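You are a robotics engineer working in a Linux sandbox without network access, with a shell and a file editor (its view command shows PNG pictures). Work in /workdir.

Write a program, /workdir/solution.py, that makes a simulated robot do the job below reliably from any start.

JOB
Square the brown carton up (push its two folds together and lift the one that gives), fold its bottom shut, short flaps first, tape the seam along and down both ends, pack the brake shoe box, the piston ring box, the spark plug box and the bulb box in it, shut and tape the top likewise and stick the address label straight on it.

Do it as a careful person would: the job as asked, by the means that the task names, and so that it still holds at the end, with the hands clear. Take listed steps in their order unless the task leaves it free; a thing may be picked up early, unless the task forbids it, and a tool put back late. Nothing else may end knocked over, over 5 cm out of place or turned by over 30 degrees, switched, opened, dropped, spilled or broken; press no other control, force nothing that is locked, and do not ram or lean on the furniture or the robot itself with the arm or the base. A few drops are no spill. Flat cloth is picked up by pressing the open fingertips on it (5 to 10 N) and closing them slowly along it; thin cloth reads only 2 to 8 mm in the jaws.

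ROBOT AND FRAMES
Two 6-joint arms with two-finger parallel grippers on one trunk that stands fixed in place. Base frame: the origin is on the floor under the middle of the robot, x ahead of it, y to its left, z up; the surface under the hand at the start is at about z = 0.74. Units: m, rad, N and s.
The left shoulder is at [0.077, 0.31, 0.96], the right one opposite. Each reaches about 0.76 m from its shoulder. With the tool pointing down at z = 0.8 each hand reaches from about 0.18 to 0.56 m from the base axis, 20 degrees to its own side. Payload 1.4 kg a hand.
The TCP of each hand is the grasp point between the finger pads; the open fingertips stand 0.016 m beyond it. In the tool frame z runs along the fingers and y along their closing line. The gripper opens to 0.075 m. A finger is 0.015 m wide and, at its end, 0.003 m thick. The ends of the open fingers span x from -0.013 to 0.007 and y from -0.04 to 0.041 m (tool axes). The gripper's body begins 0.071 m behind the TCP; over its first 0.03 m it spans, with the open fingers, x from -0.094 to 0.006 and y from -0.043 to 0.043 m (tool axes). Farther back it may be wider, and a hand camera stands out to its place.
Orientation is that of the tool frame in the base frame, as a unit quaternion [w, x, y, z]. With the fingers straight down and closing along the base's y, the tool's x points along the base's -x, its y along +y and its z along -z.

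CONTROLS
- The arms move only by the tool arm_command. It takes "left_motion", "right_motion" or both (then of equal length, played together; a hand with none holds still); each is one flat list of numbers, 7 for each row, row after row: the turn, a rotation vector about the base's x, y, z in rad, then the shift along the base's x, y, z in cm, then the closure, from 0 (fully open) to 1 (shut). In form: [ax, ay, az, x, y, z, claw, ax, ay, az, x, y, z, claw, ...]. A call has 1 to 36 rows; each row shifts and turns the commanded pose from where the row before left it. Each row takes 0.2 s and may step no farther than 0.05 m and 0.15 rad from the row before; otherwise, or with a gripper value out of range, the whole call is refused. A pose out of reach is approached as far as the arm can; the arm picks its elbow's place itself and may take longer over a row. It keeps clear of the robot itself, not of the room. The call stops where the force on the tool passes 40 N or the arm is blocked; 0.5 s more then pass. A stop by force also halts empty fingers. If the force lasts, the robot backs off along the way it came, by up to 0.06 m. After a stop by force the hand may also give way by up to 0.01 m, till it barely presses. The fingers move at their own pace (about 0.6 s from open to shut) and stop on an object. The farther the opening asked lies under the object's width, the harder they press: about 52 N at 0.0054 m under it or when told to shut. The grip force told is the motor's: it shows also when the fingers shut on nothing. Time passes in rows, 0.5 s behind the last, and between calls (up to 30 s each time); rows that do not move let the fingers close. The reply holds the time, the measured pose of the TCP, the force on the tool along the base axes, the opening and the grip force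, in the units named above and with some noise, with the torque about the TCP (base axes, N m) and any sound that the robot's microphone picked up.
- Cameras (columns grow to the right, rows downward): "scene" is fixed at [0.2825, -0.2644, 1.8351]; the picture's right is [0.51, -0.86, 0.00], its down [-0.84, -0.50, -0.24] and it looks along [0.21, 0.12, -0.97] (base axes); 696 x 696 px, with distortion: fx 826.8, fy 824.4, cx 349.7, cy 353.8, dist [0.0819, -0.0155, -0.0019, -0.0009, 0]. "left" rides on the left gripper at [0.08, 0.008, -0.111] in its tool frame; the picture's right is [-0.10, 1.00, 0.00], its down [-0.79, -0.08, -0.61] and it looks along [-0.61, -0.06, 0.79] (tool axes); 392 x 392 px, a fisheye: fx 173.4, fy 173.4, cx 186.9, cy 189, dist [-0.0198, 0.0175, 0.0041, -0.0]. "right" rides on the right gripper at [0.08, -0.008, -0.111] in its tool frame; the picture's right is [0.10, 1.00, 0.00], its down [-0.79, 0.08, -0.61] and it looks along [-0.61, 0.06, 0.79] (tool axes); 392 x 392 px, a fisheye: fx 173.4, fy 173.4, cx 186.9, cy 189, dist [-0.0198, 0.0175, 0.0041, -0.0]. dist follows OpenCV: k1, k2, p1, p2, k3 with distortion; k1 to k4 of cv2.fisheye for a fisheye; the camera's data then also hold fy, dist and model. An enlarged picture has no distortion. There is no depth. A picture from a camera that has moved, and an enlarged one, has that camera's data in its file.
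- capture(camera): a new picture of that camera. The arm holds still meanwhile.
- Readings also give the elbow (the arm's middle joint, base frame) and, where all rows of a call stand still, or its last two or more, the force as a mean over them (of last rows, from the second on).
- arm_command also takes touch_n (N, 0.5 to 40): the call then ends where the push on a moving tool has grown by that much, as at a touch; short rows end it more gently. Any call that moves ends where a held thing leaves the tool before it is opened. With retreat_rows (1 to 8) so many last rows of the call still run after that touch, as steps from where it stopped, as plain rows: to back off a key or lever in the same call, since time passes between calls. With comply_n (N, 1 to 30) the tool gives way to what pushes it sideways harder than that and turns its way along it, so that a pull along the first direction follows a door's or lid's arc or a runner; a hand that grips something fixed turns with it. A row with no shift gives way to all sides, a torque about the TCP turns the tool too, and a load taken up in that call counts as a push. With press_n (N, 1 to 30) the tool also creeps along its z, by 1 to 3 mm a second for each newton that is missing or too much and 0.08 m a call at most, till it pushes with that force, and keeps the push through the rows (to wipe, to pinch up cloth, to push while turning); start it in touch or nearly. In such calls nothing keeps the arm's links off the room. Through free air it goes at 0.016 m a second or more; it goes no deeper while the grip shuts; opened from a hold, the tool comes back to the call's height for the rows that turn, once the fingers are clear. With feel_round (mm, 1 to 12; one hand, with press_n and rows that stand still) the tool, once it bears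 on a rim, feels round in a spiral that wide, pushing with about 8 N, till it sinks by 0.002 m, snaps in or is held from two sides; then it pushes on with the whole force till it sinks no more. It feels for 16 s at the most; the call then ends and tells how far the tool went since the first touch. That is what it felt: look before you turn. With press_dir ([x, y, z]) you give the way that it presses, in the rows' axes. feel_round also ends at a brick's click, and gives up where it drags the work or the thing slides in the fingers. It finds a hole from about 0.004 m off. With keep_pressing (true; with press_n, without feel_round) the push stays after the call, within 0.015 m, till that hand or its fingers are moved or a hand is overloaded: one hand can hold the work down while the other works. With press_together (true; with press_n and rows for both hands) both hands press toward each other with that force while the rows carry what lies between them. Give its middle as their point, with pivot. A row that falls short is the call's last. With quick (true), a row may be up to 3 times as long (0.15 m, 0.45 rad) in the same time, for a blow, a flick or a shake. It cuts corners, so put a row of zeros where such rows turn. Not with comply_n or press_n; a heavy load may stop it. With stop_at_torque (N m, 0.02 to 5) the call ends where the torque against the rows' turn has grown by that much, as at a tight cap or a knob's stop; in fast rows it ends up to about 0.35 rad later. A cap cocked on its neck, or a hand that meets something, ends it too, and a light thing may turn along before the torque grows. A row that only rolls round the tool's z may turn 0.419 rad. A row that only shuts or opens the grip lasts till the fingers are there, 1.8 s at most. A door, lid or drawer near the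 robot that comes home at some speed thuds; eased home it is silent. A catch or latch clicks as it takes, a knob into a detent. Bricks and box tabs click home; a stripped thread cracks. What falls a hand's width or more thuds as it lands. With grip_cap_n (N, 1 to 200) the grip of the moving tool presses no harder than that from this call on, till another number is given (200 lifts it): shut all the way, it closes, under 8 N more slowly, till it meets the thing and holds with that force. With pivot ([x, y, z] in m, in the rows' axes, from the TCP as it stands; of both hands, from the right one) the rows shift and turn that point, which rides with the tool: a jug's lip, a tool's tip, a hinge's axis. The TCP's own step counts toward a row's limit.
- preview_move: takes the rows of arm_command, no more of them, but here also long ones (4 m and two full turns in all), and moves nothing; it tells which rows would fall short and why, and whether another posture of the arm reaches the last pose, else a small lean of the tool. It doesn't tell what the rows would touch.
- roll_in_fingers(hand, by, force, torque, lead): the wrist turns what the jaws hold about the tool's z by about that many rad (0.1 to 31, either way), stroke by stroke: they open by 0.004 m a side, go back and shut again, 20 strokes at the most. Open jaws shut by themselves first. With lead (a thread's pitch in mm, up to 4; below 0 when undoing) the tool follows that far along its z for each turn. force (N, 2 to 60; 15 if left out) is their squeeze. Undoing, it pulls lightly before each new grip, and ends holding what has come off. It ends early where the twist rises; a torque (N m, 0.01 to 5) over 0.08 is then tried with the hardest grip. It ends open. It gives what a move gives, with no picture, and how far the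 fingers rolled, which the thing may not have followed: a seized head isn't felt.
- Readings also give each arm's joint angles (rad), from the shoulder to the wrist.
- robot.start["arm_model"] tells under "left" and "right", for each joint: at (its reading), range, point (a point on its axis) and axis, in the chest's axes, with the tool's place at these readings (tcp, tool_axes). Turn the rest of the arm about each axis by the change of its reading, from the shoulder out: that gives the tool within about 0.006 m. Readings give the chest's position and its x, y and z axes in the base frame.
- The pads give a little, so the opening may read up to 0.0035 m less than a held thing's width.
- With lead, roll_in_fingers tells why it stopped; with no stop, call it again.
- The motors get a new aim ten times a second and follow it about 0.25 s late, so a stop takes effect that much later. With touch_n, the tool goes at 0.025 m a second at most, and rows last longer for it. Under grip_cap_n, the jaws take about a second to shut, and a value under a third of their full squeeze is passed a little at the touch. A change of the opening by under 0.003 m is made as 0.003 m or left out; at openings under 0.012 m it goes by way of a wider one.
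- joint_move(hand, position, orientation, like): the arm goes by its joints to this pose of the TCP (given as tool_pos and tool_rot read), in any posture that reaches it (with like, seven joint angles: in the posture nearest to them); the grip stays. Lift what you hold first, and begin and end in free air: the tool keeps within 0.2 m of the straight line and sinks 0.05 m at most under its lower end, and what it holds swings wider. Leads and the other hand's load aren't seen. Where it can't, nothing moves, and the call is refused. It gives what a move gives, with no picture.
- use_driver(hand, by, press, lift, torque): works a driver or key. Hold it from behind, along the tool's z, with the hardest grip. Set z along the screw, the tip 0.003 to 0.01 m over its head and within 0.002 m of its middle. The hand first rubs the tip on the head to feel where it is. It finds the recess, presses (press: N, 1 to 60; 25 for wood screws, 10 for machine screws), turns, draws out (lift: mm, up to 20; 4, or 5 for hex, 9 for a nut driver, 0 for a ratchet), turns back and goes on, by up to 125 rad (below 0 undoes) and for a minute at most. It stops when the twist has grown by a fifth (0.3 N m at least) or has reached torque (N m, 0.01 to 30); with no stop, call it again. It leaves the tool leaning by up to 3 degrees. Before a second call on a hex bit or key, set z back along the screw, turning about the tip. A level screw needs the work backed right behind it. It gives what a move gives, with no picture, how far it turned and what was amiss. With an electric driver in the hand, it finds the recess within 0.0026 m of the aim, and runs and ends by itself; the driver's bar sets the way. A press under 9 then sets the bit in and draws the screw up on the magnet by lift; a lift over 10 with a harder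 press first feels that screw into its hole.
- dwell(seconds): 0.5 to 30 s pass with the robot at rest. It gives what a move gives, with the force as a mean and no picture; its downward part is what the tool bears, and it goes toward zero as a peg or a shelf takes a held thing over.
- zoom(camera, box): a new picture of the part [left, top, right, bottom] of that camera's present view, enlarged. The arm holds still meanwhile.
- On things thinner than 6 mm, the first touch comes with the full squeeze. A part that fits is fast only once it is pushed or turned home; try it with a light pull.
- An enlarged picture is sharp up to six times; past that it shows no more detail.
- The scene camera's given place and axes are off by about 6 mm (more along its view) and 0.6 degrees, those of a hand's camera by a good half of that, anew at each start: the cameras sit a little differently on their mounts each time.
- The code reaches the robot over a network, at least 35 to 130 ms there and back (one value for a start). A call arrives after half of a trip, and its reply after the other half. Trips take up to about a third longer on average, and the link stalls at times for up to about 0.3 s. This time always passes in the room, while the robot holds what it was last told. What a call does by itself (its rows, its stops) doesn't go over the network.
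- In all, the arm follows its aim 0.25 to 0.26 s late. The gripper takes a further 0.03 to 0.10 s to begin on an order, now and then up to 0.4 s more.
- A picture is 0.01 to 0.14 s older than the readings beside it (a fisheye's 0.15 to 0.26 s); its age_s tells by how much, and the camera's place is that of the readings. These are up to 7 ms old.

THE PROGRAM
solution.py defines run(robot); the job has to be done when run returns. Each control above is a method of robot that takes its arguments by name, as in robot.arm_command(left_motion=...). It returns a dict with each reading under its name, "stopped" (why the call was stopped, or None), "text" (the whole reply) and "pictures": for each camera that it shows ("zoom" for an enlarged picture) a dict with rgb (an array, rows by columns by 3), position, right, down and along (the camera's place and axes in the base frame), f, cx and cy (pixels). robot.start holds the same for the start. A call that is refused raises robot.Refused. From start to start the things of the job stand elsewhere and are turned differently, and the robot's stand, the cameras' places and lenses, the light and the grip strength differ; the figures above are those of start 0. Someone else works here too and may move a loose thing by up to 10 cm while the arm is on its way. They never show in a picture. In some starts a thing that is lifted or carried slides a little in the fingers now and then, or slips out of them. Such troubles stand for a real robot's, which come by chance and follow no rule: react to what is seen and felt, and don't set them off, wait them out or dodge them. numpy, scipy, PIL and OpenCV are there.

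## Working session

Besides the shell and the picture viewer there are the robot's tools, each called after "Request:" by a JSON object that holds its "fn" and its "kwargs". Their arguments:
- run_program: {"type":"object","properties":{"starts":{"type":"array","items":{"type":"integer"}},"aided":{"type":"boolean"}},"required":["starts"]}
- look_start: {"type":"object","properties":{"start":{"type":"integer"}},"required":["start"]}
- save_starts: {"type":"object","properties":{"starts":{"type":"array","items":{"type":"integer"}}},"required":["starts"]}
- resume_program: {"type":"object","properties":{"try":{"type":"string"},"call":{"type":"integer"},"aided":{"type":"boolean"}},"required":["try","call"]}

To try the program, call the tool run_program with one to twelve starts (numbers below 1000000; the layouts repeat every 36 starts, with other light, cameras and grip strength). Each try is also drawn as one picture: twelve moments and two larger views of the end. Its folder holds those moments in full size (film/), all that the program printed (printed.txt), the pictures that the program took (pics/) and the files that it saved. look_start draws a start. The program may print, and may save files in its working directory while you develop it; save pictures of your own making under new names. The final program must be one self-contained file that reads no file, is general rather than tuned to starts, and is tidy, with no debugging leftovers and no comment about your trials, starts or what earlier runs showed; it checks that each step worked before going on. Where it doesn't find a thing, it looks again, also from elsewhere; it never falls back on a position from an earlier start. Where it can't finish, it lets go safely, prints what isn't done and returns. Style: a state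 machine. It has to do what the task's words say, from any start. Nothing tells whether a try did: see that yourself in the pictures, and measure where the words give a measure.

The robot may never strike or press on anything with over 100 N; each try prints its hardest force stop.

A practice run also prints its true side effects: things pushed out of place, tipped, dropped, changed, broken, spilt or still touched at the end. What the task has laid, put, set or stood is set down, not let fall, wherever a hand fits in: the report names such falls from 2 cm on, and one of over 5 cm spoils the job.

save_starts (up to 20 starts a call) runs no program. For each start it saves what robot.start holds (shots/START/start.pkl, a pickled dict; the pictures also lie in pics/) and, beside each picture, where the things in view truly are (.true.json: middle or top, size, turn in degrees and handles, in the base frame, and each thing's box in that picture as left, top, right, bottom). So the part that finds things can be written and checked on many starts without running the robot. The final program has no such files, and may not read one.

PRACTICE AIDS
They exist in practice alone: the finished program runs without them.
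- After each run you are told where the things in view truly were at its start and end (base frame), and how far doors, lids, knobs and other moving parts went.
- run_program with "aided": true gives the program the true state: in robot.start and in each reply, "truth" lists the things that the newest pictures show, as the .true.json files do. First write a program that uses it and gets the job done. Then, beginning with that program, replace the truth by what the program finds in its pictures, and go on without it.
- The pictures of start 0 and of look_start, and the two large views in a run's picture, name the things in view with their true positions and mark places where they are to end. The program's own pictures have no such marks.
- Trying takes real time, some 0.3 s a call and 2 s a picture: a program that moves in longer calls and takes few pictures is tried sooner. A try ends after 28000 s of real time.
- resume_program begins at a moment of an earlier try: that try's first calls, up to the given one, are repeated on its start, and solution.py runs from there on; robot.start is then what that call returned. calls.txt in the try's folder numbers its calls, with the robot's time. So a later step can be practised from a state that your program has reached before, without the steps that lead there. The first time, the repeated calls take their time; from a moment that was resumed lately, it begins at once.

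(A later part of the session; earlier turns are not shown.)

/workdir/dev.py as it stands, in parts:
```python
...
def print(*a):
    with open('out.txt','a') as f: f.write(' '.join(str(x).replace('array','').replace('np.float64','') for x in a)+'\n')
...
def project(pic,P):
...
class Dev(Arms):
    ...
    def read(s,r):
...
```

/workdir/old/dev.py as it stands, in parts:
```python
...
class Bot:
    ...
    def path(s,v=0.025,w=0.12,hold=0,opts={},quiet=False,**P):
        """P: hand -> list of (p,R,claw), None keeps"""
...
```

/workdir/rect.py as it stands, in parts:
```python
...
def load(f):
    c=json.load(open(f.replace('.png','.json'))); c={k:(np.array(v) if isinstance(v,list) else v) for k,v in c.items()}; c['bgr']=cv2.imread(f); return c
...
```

```bash
cd /workdir; for n in 039 043 044 057 ; do d=$(ls -d runs/${n}_*); echo "=== $d"; cat $d/out.txt | python3 -c "
import sys,re
t=sys.stdin.read().replace('\n   C ',' C'); t=re.sub(r' +',' ',t); t=t.replace('[ ','[').replace('( ','(')
print('\n'.join(l[:200] for l in t.strip().split('\n')))"; done; ls tmp | head -50; tail -3 runs/057_start20/calls.txt; ls -la --time-style=full-iso runs/05[5-7]*/calls.txt
```

```text
=== runs/039_start20
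resumed 038_start20 61 dt 0.00 d 0.001
[37, 36, 33, 31]
[29, 25, 19, 15] C[352 -132 876] yaw -92 th 87.7 lb=56 rb=60 C[352 -132 876] yaw -92 th 87.7 lb=56 rb=60 C[352 -132 876] yaw -92 th 87.7 lb=56 rb=60 
[44, 37, 32, 29]
[24, 28, 31, 32]
#65 | l [350 -60 936] e[-5 9 -15] r[3 2 0] F[4 -2 3] w59.5 | r [344 -197 945] e[-7 -4 -6] r[-2 2 0] F[0 0 3] w60.1 C[352 -132 876] yaw -92 th 87.7 lb=80 rb=73 
#66 | l [352 -70 926] e[-2 5 -4] r[1 1 0] F[-4 5 0] w59.5 | r [345 -191 926] e[-6 -4 -4] r[0 1 0] F[0 -2 5] w60.1 C[354 -131 876] yaw -92 th 87.8 lb=91 rb=94 
#67 | l [352 -70 907] e[-2 4 0] r[1 1 0] F[-4 3 0] w59.5 | r [352 -189 905] e[1 0 -2] r[0 0 0] F[1 0 6] w60.1 C[354 -131 876] yaw -92 th 87.7 lb=108 rb=111 
#68 | l [355 -62 888] e[0 5 -4] r[1 0 1] F[1 -1 4] w59.5 | r [351 -198 891] e[1 -3 -1] r[-1 0 -1] F[1 2 4] w60.1 C[354 -131 876] yaw -92 th 87.7 lb=126 rb=127 C[354 -131 876] yaw -92 th 87.7 lb=129 rb
[38, 37, 36, 34]
[33, 29, 25, 21] C[354 -131 876] yaw -92 th 87.7 lb=76 rb=76 C[354 -131 876] yaw -92 th 87.7 lb=76 rb=76 C[354 -131 876] yaw -92 th 87.7 lb=76 rb=76
=== runs/043_start20
resumed 039_start20 72 dt 0.00 d 0.002 C[366 -151 877] yaw -74 th 87.7 fb=-3 lb=76 rb=76 
#78 | r [413 -119 997] e[5 -3 13] r[1 -4 0] F[-3 -3 3]
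#79 | r [423 -112 930] e[14 4 6] r[2 -6 1] F[0 -1 6] C[379 -142 877] yaw -71 th 87.9 bb=-12 bt=2 fb=-4 lb=84 rb=93 
#80 | l [310 -65 960] e[8 -3 3] r[1 -1 2] F[3 -4 6] w2.8 C[378 -141 876] yaw -71 th 87.7 bb=-11 bt=2 fb=48 lb=90 rb=96 
#81 | r [411 -116 1023] e[3 0 -1] r[0 -1 0] F[1 -1 -2]
#82 | l [314 -61 948] e[6 0 4] r[0 0 2] F[2 -1 5] w2.5 C[370 -140 880] yaw -73 th 88.7 bb=-9 fb=66 ft=2 lb=88 rb=87 
#83 | r [355 -163 995] e[-2 2 3] r[1 0 0] F[3 0 3] w49.6
#84 | r [355 -167 949] e[-3 -3 -3] r[-1 1 0] F[-1 -2 10] w49.6 C[374 -138 877] yaw -71 th 87.7 bb=-9 fb=69 lb=89 rb=87 
#85 | l [309 -57 945] e[1 3 -3] r[1 2 1] F[-1 0 -4] w15.5
#86 | l [319 8 960] e[5 -1 2] r[0 0 1] F[3 -3 -1] w15.5 C[377 -135 876] yaw -72 th 87.7 bb=-9 fb=69 lb=89 rb=87 
#87 | r [354 -170 922] e[-8 -7 -12] r[-2 2 0] F[0 0 18] w49.6 C[372 -136 876] yaw -72 th 87.7 bb=-9 fb=90 ft=2 lb=90 rb=90 
#88 | l [455 -44 1009] e[3 -1 19] r[-2 -1 1] F[3 -2 5] w44.6
#89 | l [402 -65 987] e[-23 -12 -2] r[-1 3 -3] F[2 -2 2] w44.6 C[373 -136 876] yaw -72 th 87.7 bb=-8 fb=90 ft=2 lb=90 rb=90 
#90 | l [395 -59 971] e[-16 0 -13] r[1 4 -1] F[2 -2 2] w44.6 C[373 -136 876] yaw -72 th 87.7 bb=-8 fb=90 ft=2 lb=90 rb=90 
#91 | l [386 -52 954] e[-11 12 -21] r[3 4 0] F[3 -2 2] w44.6 C[373 -136 876] yaw -72 th 87.7 bb=-8 fb=90 ft=2 lb=90 rb=90 
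#92 | l [383 -54 944] e[-4 13 -19] r[3 2 1] F[2 -2 1] w44.6 C[373 -136 876] yaw -72 th 87.7 bb=-8 fb=90 ft=2 lb=90 rb=90 
#93 | l [383 -58 934] e[3 13 -13] r[3 1 2] F[-1 0 2] w44.6 C[373 -136 876] yaw -72 th 87.7 bb=-8 fb=90 ft=2 lb=90 rb=90 
#94 | l [360 -64 927] e[3 15 -6] r[3 0 2] F[2 4 19] w44.3 C[373 -136 876] yaw -72 th 87.7 bb=-8 fb=90 ft=2 lb=90 rb=90 
#95 | r [362 -162 986] e[0 0 2] r[0 0 0] F[0 -1 -2] w49.6 C[365 -139 876] yaw -72 th 87.8 bb=-8 bt=-3 fb=90 ft=2? lb=90 rb=90 
#96 | r [347 -520 917] e[-3 0 -3] r[0 0 0] F[-4 2 -2] C[365 -139 876] yaw -72 th 87.8 bb=-8 bt=-3 fb=90 ft=7 lb=90 rb=90
=== runs/044_start20
resumed 043_start20 87 dt 0.00 d 0.001
#89 | l [422 -53 981] e[0 -1 -8] r[0 1 -1] F[10 -3 2] w60.1 C[370 -137 876] yaw -72 th 87.7 bb=12 fb=90 ft=4 lb=90 rb=90 
#90 | l [409 -52 980] e[3 4 -4] r[1 0 1] F[9 -3 1] w45.6 C[364 -137 876] yaw -70 th 87.7 bb=16 fb=90 ft=9 lb=90 rb=90 
#91 | l [401 -53 978] e[8 8 4] r[1 -1 2] F[10 0 5] w45.6 C[362 -136 876] yaw -69 th 87.7 bb=19 fb=90 ft=11 lb=90 rb=90 
#92 | l [383 -59 967] e[0 5 5] r[0 0 1] F[7 1 4] w45.6 C[361 -136 876] yaw -69 th 87.7 bb=41 fb=90 ft=11 lb=90 rb=90 
#93 | l [365 -64 929] e[-11 2 -18] r[2 3 0] F[4 0 6] w45.3 C[361 -136 876] yaw -69 th 87.7 bb=86 fb=90 ft=11 lb=90 rb=90 
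#94 | l [345 -69 925] e[-7 5 -7] r[1 2 0] F[2 2 17] w45.3 C[361 -136 876] yaw -69 th 87.7 bb=90 fb=90 ft=11 lb=90 rb=90 
#95 | r [360 -162 985] e[-2 1 2] r[0 0 0] F[0 -1 -2] w49.6 C[362 -136 876] yaw -69 th 87.8 bb=90 fb=90 ft=11 lb=90 rb=90 
{'name': 'red tape gun', 'centre': [0.403, -0.488, 0.769], 'size': [0.307, 0.125, 0.058], 'yaw': 45.0, 'tilt': 0, 'foot_top_z': [0.74, 0.798], 'handles': [[0.349, -0.566, 0.769]]}
#116 | r [375 -541 815] e[-1 -1 -2] r[-1 -1 0] F[0 0 -6] w21.7 C[365 -135 876] yaw -69 th 88.0 bb=89 fb=90 ft=7 lb=90 rb=90
=== runs/057_start20
resumed 051_start20 209 dt -0.10 d 0.009
left straddle 16 (1, 16)
right straddle 14 (-1, 24) C[369 -150 877] y109 p0 C[412 -116 877] y93 p0 C[413 -115 876] y94 p0 
#218 | l [336 -11 878] e[-2 2 -1] r[0 0 0] F[-3 2 0] | r [355 -225 882] e[4 1 2] r[0 -1 0] F[-3 0 -1]
#219 | l [339 -26 885] e[0 -3 6] r[-1 0 0] F[-3 9 -2] | r [355 -214 885] e[4 1 6] r[1 -1 -1] F[4 -8 0] C[420 -119 877] y95 p0 
#220 | l [365 -26 922] e[4 -3 5] r[-1 -1 0] F[-3 6 -2] | r [383 -213 921] e[9 2 4] r[0 -2 0] F[-4 -2 -2] C[441 -118 895] y95 p15 
#221 | l [387 -25 948] e[2 -4 5] r[-1 -1 0] F[-5 6 -2] | r [404 -211 947] e[6 3 4] r[1 -2 0] F[-4 -2 -2] C[452 -117 904] y95 p31 
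#222 | l [411 -23 957] e[0 -2 3] r[0 -1 0] F[-6 6 -2] | r [427 -209 956] e[3 4 3] r[1 -2 0] F[-4 -4 -2] C[410 -119 877] y95 p105 
#223 | l [437 -22 952] e[1 -2 3] r[0 -1 0] F[-7 6 -3] | r [455 -207 952] e[6 5 3] r[1 -2 0] F[-6 -3 -3] C[455 -116 873] y96 p81 
#224 | l [461 -21 933] e[0 -2 3] r[0 -2 -1] F[-8 6 -3] | r [480 -207 932] e[6 5 3] r[1 -3 0] F[-7 -4 -3] C[467 -115 853] y96 p87 
#225 | l [486 -19 904] e[0 -1 7] r[0 -2 -1] F[-8 7 -2] | r [506 -206 909] e[7 5 12] r[1 -3 0] F[-7 -4 0] C[485 -115 829] y96 p90 
#226 | l [486 0 912] e[1 0 -5] r[0 0 1] F[5 -2 0] | r [508 -227 921] e[8 1 4] r[0 -3 -1] F[-9 2 -2] C[484 -115 829] y96 p90 
 !limit right [0. 0. 0. 10. 0. 0.]
(30, -1, 0) 1.65
[39, 45, 45, 49, 42, 37, 32, 30, 32] C[484 -115 829] y96 p90 C[482 -118 832] y95 p92 bt=-5 C[470 -124 843] y95 p104 r2 C[405 -147 846] y99 p118 r2 C[335 -157 851] y103 p133 r2 C[342 -150 848] y106 p14
a.png
b.png
m0.png
m1.png
m2.png
t.py
249 633.5 s arm_command
250 634.8 s arm_command
251 634.9 s capture
-rw-r--r-- 1 agent agent  6038 1970-01-01 00:00:00.000000000 +0000 runs/055_start20/calls.txt
-rw-r--r-- 1 agent agent 11384 1970-01-01 00:00:00.000000000 +0000 runs/056_start20/calls.txt
-rw-r--r-- 1 agent agent  5668 1970-01-01 00:00:00.000000000 +0000 runs/057_start20/calls.txt
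```

```bash
cd /workdir; cat rect.py montage.py; python3 montage.py 4 480 tmp/a.png $(for i in 0 1 2 3 4 5 6 7 8 9 10 11; do echo shots/$i/pics/000_scene.png; done); python3 -c "
import pickle
s=pickle.load(open('shots/3/start.pkl','rb')); print({k:(v if k!='rgb' else v.shape) for k,v in s['pictures']['scene'].items()}); print(s['pictures']['left'].keys())"; cat runs/051_start20/pics/*zoom*.json | head -c 900
```

```text
import json,cv2,numpy as np
from dev import project
def load(f):
    c=json.load(open(f.replace('.png','.json'))); c={k:(np.array(v) if isinstance(v,list) else v) for k,v in c.items()}; c['bgr']=cv2.imread(f); return c
def rect(c,O,ex,ey,xr,yr,res=0.0005,grid=0.01):
    xs=np.arange(xr[0],xr[1],res); ys=np.arange(yr[1],yr[0],-res); Xg,Yg=np.meshgrid(xs,ys)
    P=np.array(O)+Xg.reshape(-1,1)*np.array(ex)+Yg.reshape(-1,1)*np.array(ey); uv=project(c,P).astype(np.float32)
    im=cv2.remap(c['bgr'],uv[:,0].reshape(Xg.shape),uv[:,1].reshape(Xg.shape),cv2.INTER_CUBIC)
    if grid:
        o=im.copy()
        for k in range(-100,100):
            x=int(round((k*grid-xr[0])/res)); y=int(round((yr[1]-k*grid)/res)); col=(255,255,255) if k%5 else (0,255,255)
            cv2.line(o,(x,0),(x,o.shape[0]),col,1); cv2.line(o,(0,y),(o.shape[1],y),col,1)
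            if k%5==0: cv2.putText(im,'%d'%round(k*grid*1000),(x+2,12),0,0.45,(0,255,255),1); cv2.putText(im,'%d'%round(k*grid*1000),(2,y-2),0,0.45,(0,255,255),1)
        im=cv2.addWeighted(im,0.8,o,0.2,0)
    return im
import sys,cv2,numpy as np
def montage(files,cols,size,out,labels=None):
    ims=[]
    for i,f in enumerate(files):
        im=cv2.imread(f) if isinstance(f,str) else f
        h,w=im.shape[:2]
        s=size/max(h,w)
        im=cv2.resize(im,(int(round(w*s)),int(round(h*s))),interpolation=cv2.INTER_AREA if s<1 else cv2.INTER_CUBIC)
        c=np.zeros((size,size,3),np.uint8); c[:im.shape[0],:im.shape[1]]=im[:size,:size]
        lab=labels[i] if labels else (f.split('/')[-1] if isinstance(f,str) else str(i))
        cv2.putText(c,lab,(4,16),0,0.5,(0,0,0),3); cv2.putText(c,lab,(4,16),0,0.5,(0,255,255),1)
        ims.append(c)
    while len(ims)%cols: ims.append(np.zeros_like(ims[0]))
    cv2.imwrite(out,np.vstack([np.hstack(ims[i:i+cols]) for i in range(0,len(ims),cols)]))
if __name__=='__main__':
    montage(sys.argv[4:],int(sys.argv[1]),int(sys.argv[2]),sys.argv[3])
{'position': array([ 0.2669, -0.408 ,  1.7869]), 'right': array([ 0.8241, -0.5665,  0.    ]), 'down': array([-0.5466, -0.7951, -0.2628]), 'along': array([ 0.1489,  0.2165, -0.9649]), 'f': 569.1, 'cx': 349.7, 'cy': 353.8, 'fy': 567.5, 'dist': array([ 0.0819, -0.0155, -0.0019, -0.0009,  0.    ]), 'model': 'radial', 'age_s': 0.03, 'rgb': (696, 696, 3)}
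dict_keys(['position', 'right', 'down', 'along', 'f', 'cx', 'cy', 'fy', 'dist', 'model', 'age_s', 'rgb'])
{"position": [0.2992, 0.1131, 1.7731], "right": [-0.8164, -0.5775, 0.0], "down": [-0.557, 0.7875, -0.2638], "along": [0.1523, -0.2153, -0.9646], "f": 1820.0, "cx": 162.6, "cy": 394.9, "age_s": 0.067}{"position": [0.3552, -0.5048, 1.0458], "right": [-0.904, 0.4268, -0.0257], "down": [0.2066, 0.4885, 0.8478], "along": [0.3743, 0.7611, -0.5298], "f": 383.3, "cx": 87.4, "cy": 183.2, "age_s": 0.21}
```

View /workdir/tmp/a.png

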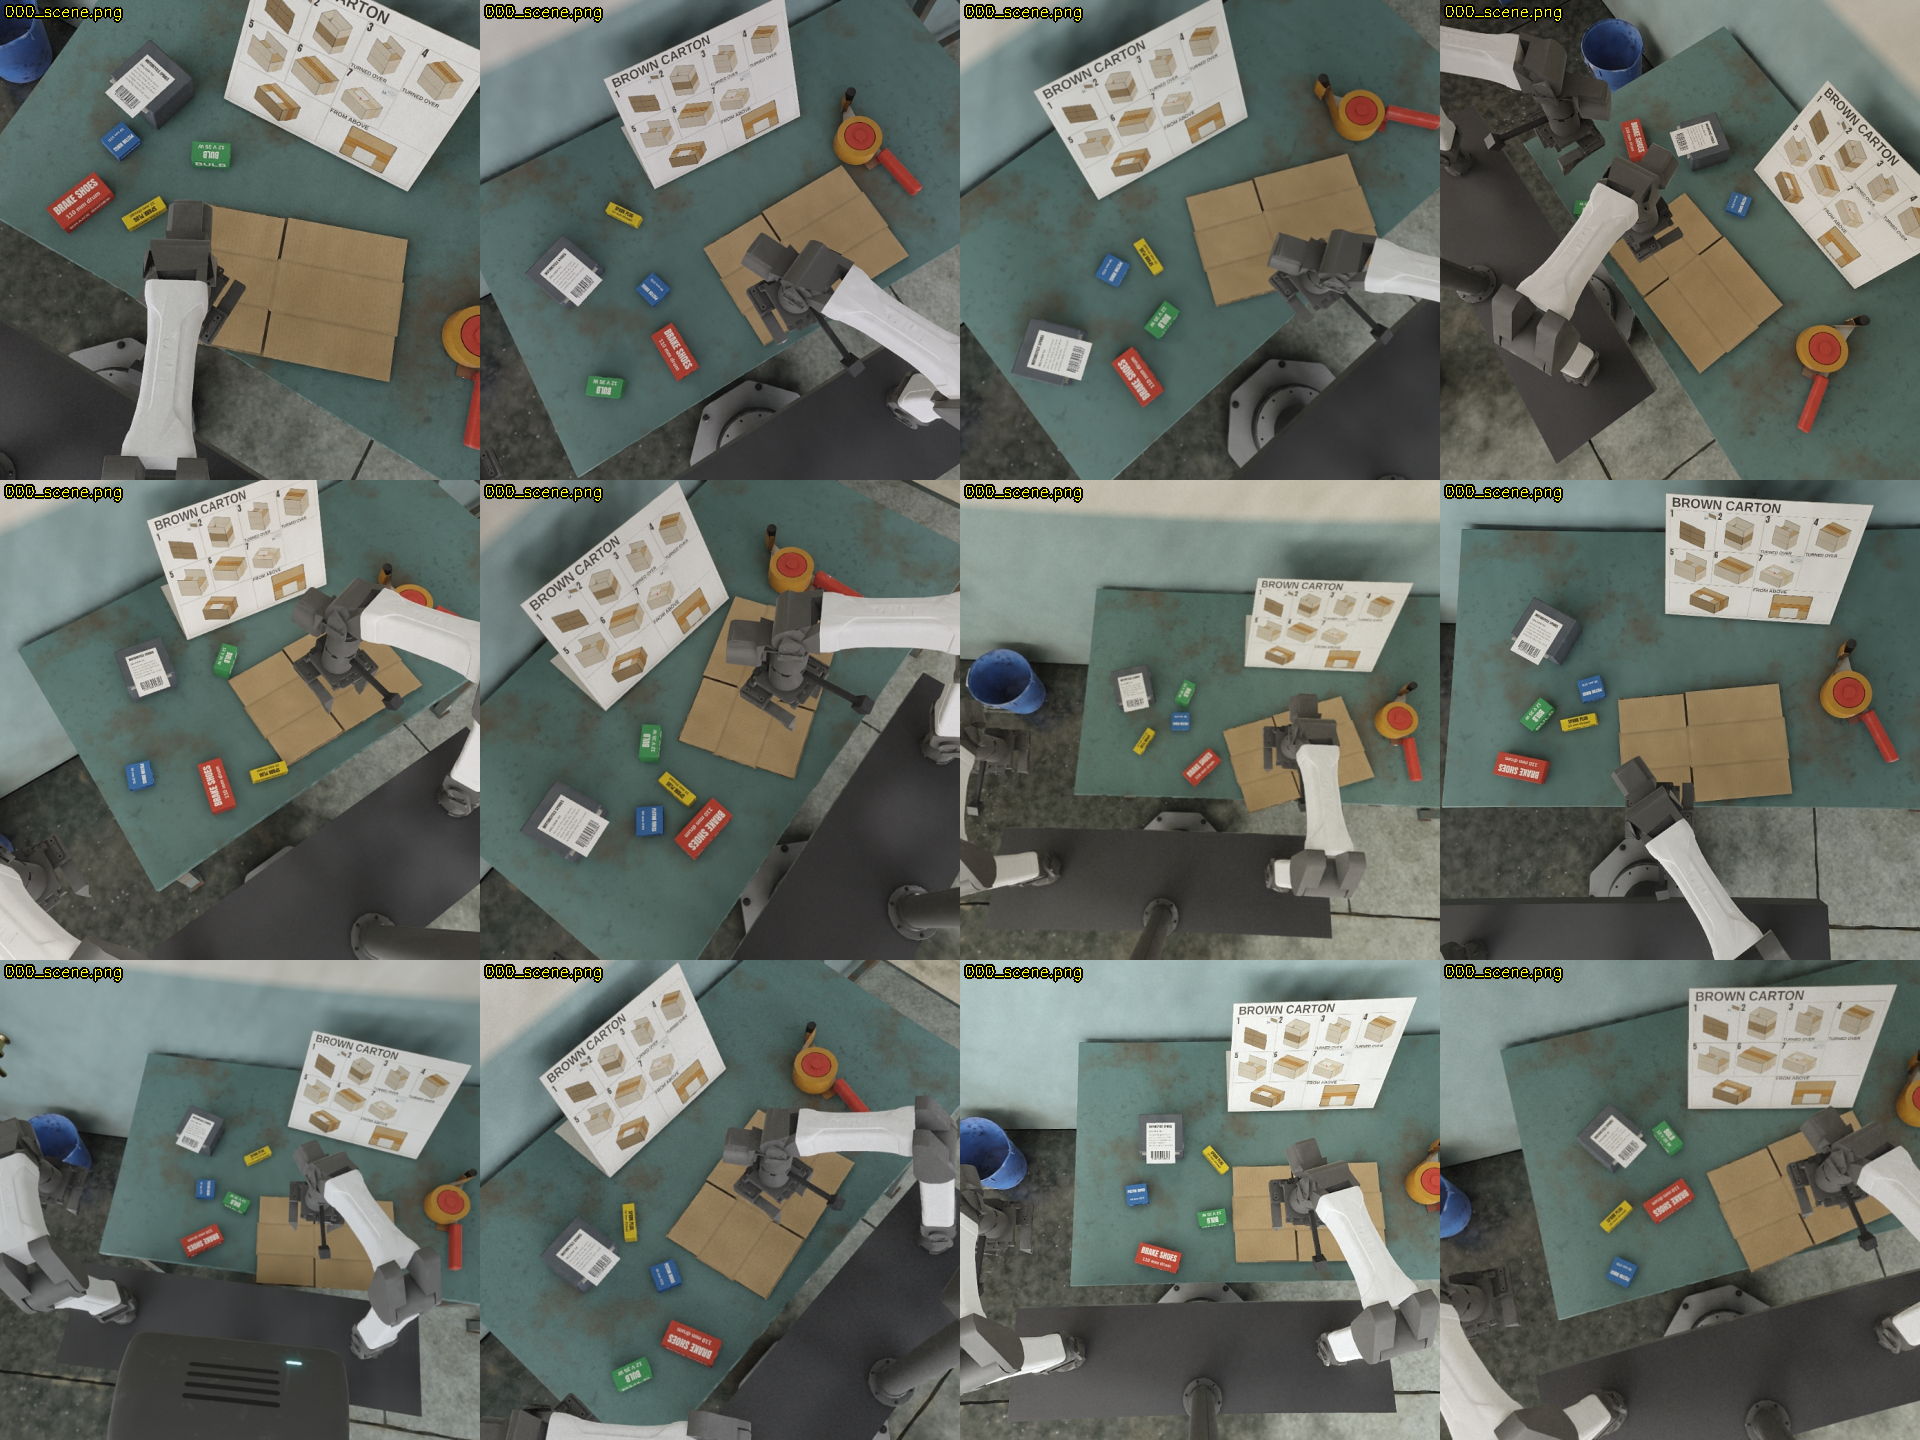

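```bash
cd /workdir; mkdir -p old; cp job.py old/job_exp.py; cat > tmp/lay.py <<'E'
import sys; sys.path.insert(0,'/workdir')
import json,pickle,glob,cv2,numpy as np
from dev import project
L={}
for i in range(36):
    T={}
    for f in glob.glob('shots/%d/pics/*.true.json'%i):
        d=json.load(open(f)); d=d if isinstance(d,list) else d.get('things',d)
        for t in d: T[t['name']]=t
    s=pickle.load(open('shots/%d/start.pkl'%i,'rb')); c=s['pictures']['scene']
    xs=np.arange(0.1,1.0,0.002); ys=np.arange(-1.0,0.7,0.002); Xg,Yg=np.meshgrid(xs,ys,indexing='ij')
    uv=project(c,np.column_stack([Xg.ravel(),Yg.ravel(),0*Xg.ravel()+0.74])).astype(np.float32)
    im=cv2.remap(c['rgb'],uv[:,0].reshape(Xg.shape),uv[:,1].reshape(Xg.shape),cv2.INTER_LINEAR).astype(float)+1
    im=cv2.GaussianBlur(im,(0,0),1)
    teal=(im[...,1]/im[...,0]>1.17)&(im[...,1]>im[...,2]*0.9)&(im[...,1]>45)
    r=teal.sum(1); ne=xs[np.argmax(r>40)]
    cc=teal[(xs>ne)&(xs<ne+0.35)].sum(0); le=ys[len(ys)-1-np.argmax(cc[::-1]>30)]; re=ys[np.argmax(cc>15)]
    T['edge']=(ne,le,re); L[i]=T
    g=T.get('red tape gun'); k=T['brown carton'] if 'brown carton' in T else None; f=T.get('label feeder'); l=T.get('address label')
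    F=lambda t:'(%4d %4d %4d)'%(t['centre'][0]*1000,t['centre'][1]*1000,t['yaw']) if t else '       -        '
    print('%2d ne%4d le%4d re%5d'%(i,ne*1000,le*1000,re*1000),'C',F(k),'F',F(f),'G',F(g),'hands',np.round(s['left_tool_pos'][:2],2),np.round(s['right_tool_pos'][:2],2))
pickle.dump(L,open('tmp/lay.pkl','wb'))
E
sed -i 's/^from dev import project/from dev import project\nfrom builtins import print/' tmp/lay.py; python3 tmp/lay.py
```

```text
 0 ne 316 le 414 re -693 C ( 449 -187  -71) F        -         G        -         hands [0.27 0.45] [ 0.3  -0.14]
 1 ne 264 le 342 re -891 C ( 428 -247  -89) F        -         G        -         hands [0.29 0.42] [ 0.28 -0.18]
 2 ne 314 le 442 re -843 C ( 513 -162 -115) F        -         G        -         hands [0.26 0.46] [ 0.3  -0.13]
 3 ne 224 le 332 re -901 C        -         F ( 627   40 -107) G        -         hands [0.26 0.08] [ 0.29 -0.16]
 4 ne 260 le 288 re -962 C ( 457 -213  -92) F        -         G        -         hands [0.29 0.41] [ 0.33 -0.21]
 5 ne 212 le 398 re -881 C ( 421 -185  -73) F ( 574  246  -83) G        -         hands [0.28 0.44] [ 0.3  -0.14]
 6 ne 256 le 310 re -837 C ( 384 -311  -72) F ( 599  135  -75) G        -         hands [0.3  0.39] [ 0.32 -0.3 ]
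 7 ne 366 le 444 re -729 C ( 503  -95  -85) F        -         G        -         hands [0.25 0.47] [ 0.32 -0.09]
 8 ne 202 le 444 re -667 C ( 323 -132  -86) F        -         G        -         hands [0.27 0.46] [ 0.3  -0.13]
 9 ne 206 le 460 re -827 C ( 401  -91  -82) F        -         G        -         hands [0.25 0.48] [ 0.31 -0.11]
10 ne 212 le 354 re -649 C ( 400 -215  -90) F        -         G        -         hands [0.29 0.41] [ 0.33 -0.21]
11 ne 270 le 388 re -469 C ( 400 -171  -82) F        -         G        -         hands [0.27 0.45] [ 0.33 -0.21]
12 ne 308 le 448 re -723 C ( 500 -115  -90) F        -         G        -         hands [0.26 0.46] [ 0.26 -0.08]
13 ne 210 le 384 re -525 C ( 357 -195  -95) F        -         G ( 445 -559    3) hands [0.29 0.42] [ 0.32 -0.24]
14 ne 308 le 506 re -627 C ( 516 -130  -74) F        -         G        -         hands [0.24 0.48] [ 0.26 -0.08]
15 ne 198 le 330 re -869 C ( 285 -199  -72) F ( 546  154  -66) G        -         hands [0.29 0.41] [ 0.3  -0.26]
16 ne 218 le 454 re -675 C ( 426 -169  -88) F        -         G ( 510 -520    8) hands [0.27 0.45] [ 0.34 -0.19]
17 ne 202 le 396 re -723 C ( 391 -129  -80) F ( 556  269 -105) G        -         hands [0.3  0.14] [ 0.35 -0.18]
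18 ne 320 le 398 re -877 C ( 433 -183  -69) F        -         G        -         hands [0.28 0.44] [ 0.28 -0.18]
19 ne 306 le 390 re -907 C ( 501 -157 -108) F        -         G        -         hands [0.27 0.45] [ 0.31 -0.13]
20 ne 268 le 404 re -881 C ( 450 -165  -90) F ( 661  150  -90) G        -         hands [0.32 0.09] [ 0.34 -0.2 ]
21 ne 524 le  94 re -503 C ( 337 -182  -70) F        -         G        -         hands [0.32 0.09] [ 0.29 -0.16]
22 ne 238 le 296 re -773 C        -         F        -         G        -         hands [0.3  0.39] [ 0.3  -0.25]
23 ne 170 le 298 re-1000 C ( 350 -265  -90) F        -         G ( 384 -696   10) hands [0.31 0.38] [ 0.29 -0.34]
24 ne 314 le 386 re -921 C ( 470 -199  -93) F        -         G        -         hands [0.28 0.44] [ 0.28 -0.18]
25 ne 206 le 378 re -867 C ( 390 -213  -91) F ( 607   85 -104) G        -         hands [0.32 0.1 ] [ 0.3  -0.15]
26 ne 204 le 292 re -749 C ( 379 -264  -62) F        -         G        -         hands [0.3  0.39] [ 0.31 -0.24]
27 ne 298 le 386 re -639 C ( 448 -204  -80) F        -         G        -         hands [0.28 0.43] [ 0.37 -0.2 ]
28 ne 212 le 340 re -741 C ( 421 -234 -100) F        -         G        -         hands [0.29 0.42] [ 0.34 -0.2 ]
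29 ne 304 le 304 re -992 C ( 500 -265  -90) F        -         G        -         hands [0.3 0.4] [ 0.37 -0.32]
30 ne 210 le 400 re -205 C ( 356 -175  -90) F        -         G        -         hands [0.28 0.44] [ 0.3  -0.15]
31 ne 216 le 452 re -845 C ( 352 -136  -74) F        -         G        -         hands [0.32 0.53] [ 0.31 -0.12]
32 ne 224 le 348 re -509 C ( 417 -263  -85) F        -         G        -         hands [0.29 0.41] [ 0.37 -0.28]
33 ne 162 le 288 re-1000 C ( 441 -274  -87) F ( 572   74  -98) G        -         hands [0.3  0.39] [ 0.27 -0.28]
34 ne 160 le 418 re -793 C ( 350 -115  -90) F ( 561  200  -90) G        -         hands [0.31 0.13] [ 0.25 -0.1 ]
35 ne 212 le 306 re -994 C ( 400 -265  -90) F        -         G        -         hands [0.3  0.39] [ 0.29 -0.27]
```

```bash
cd /workdir; for n in 021_start7 021_start20 013_start34; do d=runs/$n; echo "=== $d"; cat $d/out.txt 2>/dev/null| tr -s ' ' | cut -c1-150 | tail -22; done; awk '/^@guard/{p=1} p' runs/021_start7/solution.py | head -24; python3 - <<'E'
import pickle,numpy as np
L=pickle.load(open('tmp/lay.pkl','rb'))
for i,T in L.items():
    l=T.get('address label'); print(i, (np.round(np.array(l['centre'][:2])*1000).astype(int).tolist(),int(l['yaw'])) if l else None,end='; ')
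E
```

```text
=== runs/021_start7
left lag [ 7. 21. -19. 26. 21. 18.] db [ 6. 21. -16. 16. 11. 11.] bias [-1. -1. -5. 2. 3. -0.] sd [1. 2. 2. 2. 2. 1.]
left lag [ 9. 22. -19. 23. 17. 16.] db [ 8. 21. -17. 18. 12. 11.] bias [-1. -2. -4. -1. 3. 1.] sd [1. 1. 2. 2. 3. 1.]
right lag [ 8. 20. -22. 23. 22. 20.] db [ 6. 19. -19. 14. 14. 12.] bias [-0. -2. -3. -1. -0. 1.] sd [2. 2. 1. 2. 2. 1.]
right lag [ 7. 23. -24. 23. 19. 15.] db [ 6. 22. -20. 17. 13. 11.] bias [-0. -6. -1. -1. -1. 0.] sd [2. 1. 4. 4. 2. 2.]
=== runs/021_start20
left lag [ 6. 20. -21. 26. 23. 20.] db [ 6. 19. -18. 17. 14. 12.] bias [-1. -4. -2. 0. -2. 3.] sd [2. 2. 3. 2. 2. 2.]
left lag [ 7. 24. -26. 30. 19. 17.] db [ 7. 23. -23. 25. 14. 13.] bias [ 0. -5. -1. -2. -1. 2.] sd [1. 1. 1. 2. 4. 1.]
right lag [ 8. 20. -21. 26. 21. 19.] db [ 6. 18. -17. 17. 11. 11.] bias [-1. -1. -3. -3. 1. -1.] sd [2. 3. 5. 2. 3. 0.]
right lag [ 8. 21. -23. 27. 18. 17.] db [ 7. 21. -20. 23. 11. 13.] bias [ 0. -1. -2. -3. 2. -0.] sd [1. 2. 2. 1. 3. 3.]
=== runs/013_start34
1.6 | r [ 0.398 -0.501 0.91 ] e[-2 -1 10] r[ 0 0 -2] F[2 0 2] w74.9
{'name': 'red tape gun', 'centre': [0.384, -0.546, 0.769], 'size': [0.307, 0.125, 0.058], 'yaw': 10.0, 'tilt': 0, 'foot_top_z': [0.74, 0.798], 'handle
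2.6 | r [ 0.51 -0.498 0.869] e[-5 5 0] r[1 1 2] F[-5 2 -1] w74.9
3.6 | r [ 0.523 -0.441 0.827] e[ 7 12 -2] r[ 2 -3 -3] F[-7 4 -1] w74.9
5.2 | r [ 0.539 -0.542 0.853] e[ -7 2 -16] r[-2 4 4] F[ 5 -3 -1] w74.9
@guard
def run(b):
    for h,s in (('left',1),('right',-1)):
      for p,R in (([0.42,0.25*s,0.88],tool(0,25)),([0.55,0.25*s,0.95],tool(0,60))):
        q0=ik(h,p,R); b.go(h,p,R,quiet=True)
        for amp in (0.1,):
          E=[]
          for k in (1,0,-1,0,1,0):
            q=q0+k*amp*np.array([1,1,-1,1,1,1]); b.go(h,*fk(h,q),v=0.01,w=0.04,quiet=True); e0=q-b.q(h)
            b.take(b.r.dwell(seconds=1)); E.append((e0,q-b.q(h)))
          E=np.array(E)*1000; up=E[[3,4]].mean(0); dn=E[[1,2,5]].mean(0)
          print(h,'lag',np.round((up-dn)[0]/2),'db',np.round((up-dn)[1]/2),'bias',np.round((up+dn)[1]/2),'sd',np.round(E[[1,2,5],1].std(0)))
0 ([664, 182], -104); 1 ([634, 163], -70); 2 ([571, 319], -55); 3 ([602, 47], -107); 4 ([692, 62], -102); 5 ([548, 243], -83); 6 ([574, 128], -75); 7 ([763, 221], -119); 8 ([603, 218], -107); 9 ([587, 205], -85); 10 ([585, 100], -90); 11 ([630, 155], -57); 12 ([685, 200], -90); 13 ([626, 175], -122); 14 ([646, 337], -121); 15 ([522, 143], -66); 16 ([607, 228], -126); 17 ([531, 276], -105); 18 ([718, 178], -90); 19 ([657, 213], -102); 20 ([635, 150], -90); 21 ([663, 111], -93); 22 ([635, 50], -90); 23 ([535, 50], -90); 24 ([719, 54], -96); 25 ([581, 91], -104); 26 ([672, -18], -82); 27 ([645, 179], -100); 28 ([648, 93], -99); 29 ([685, 50], -90); 30 ([605, 187], -73); 31 ([615, 240], -88); 32 ([599, 129], -56); 33 ([546, 78], -98); 34 ([535, 200], -90); 35 ([585, 50], -90); 
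```

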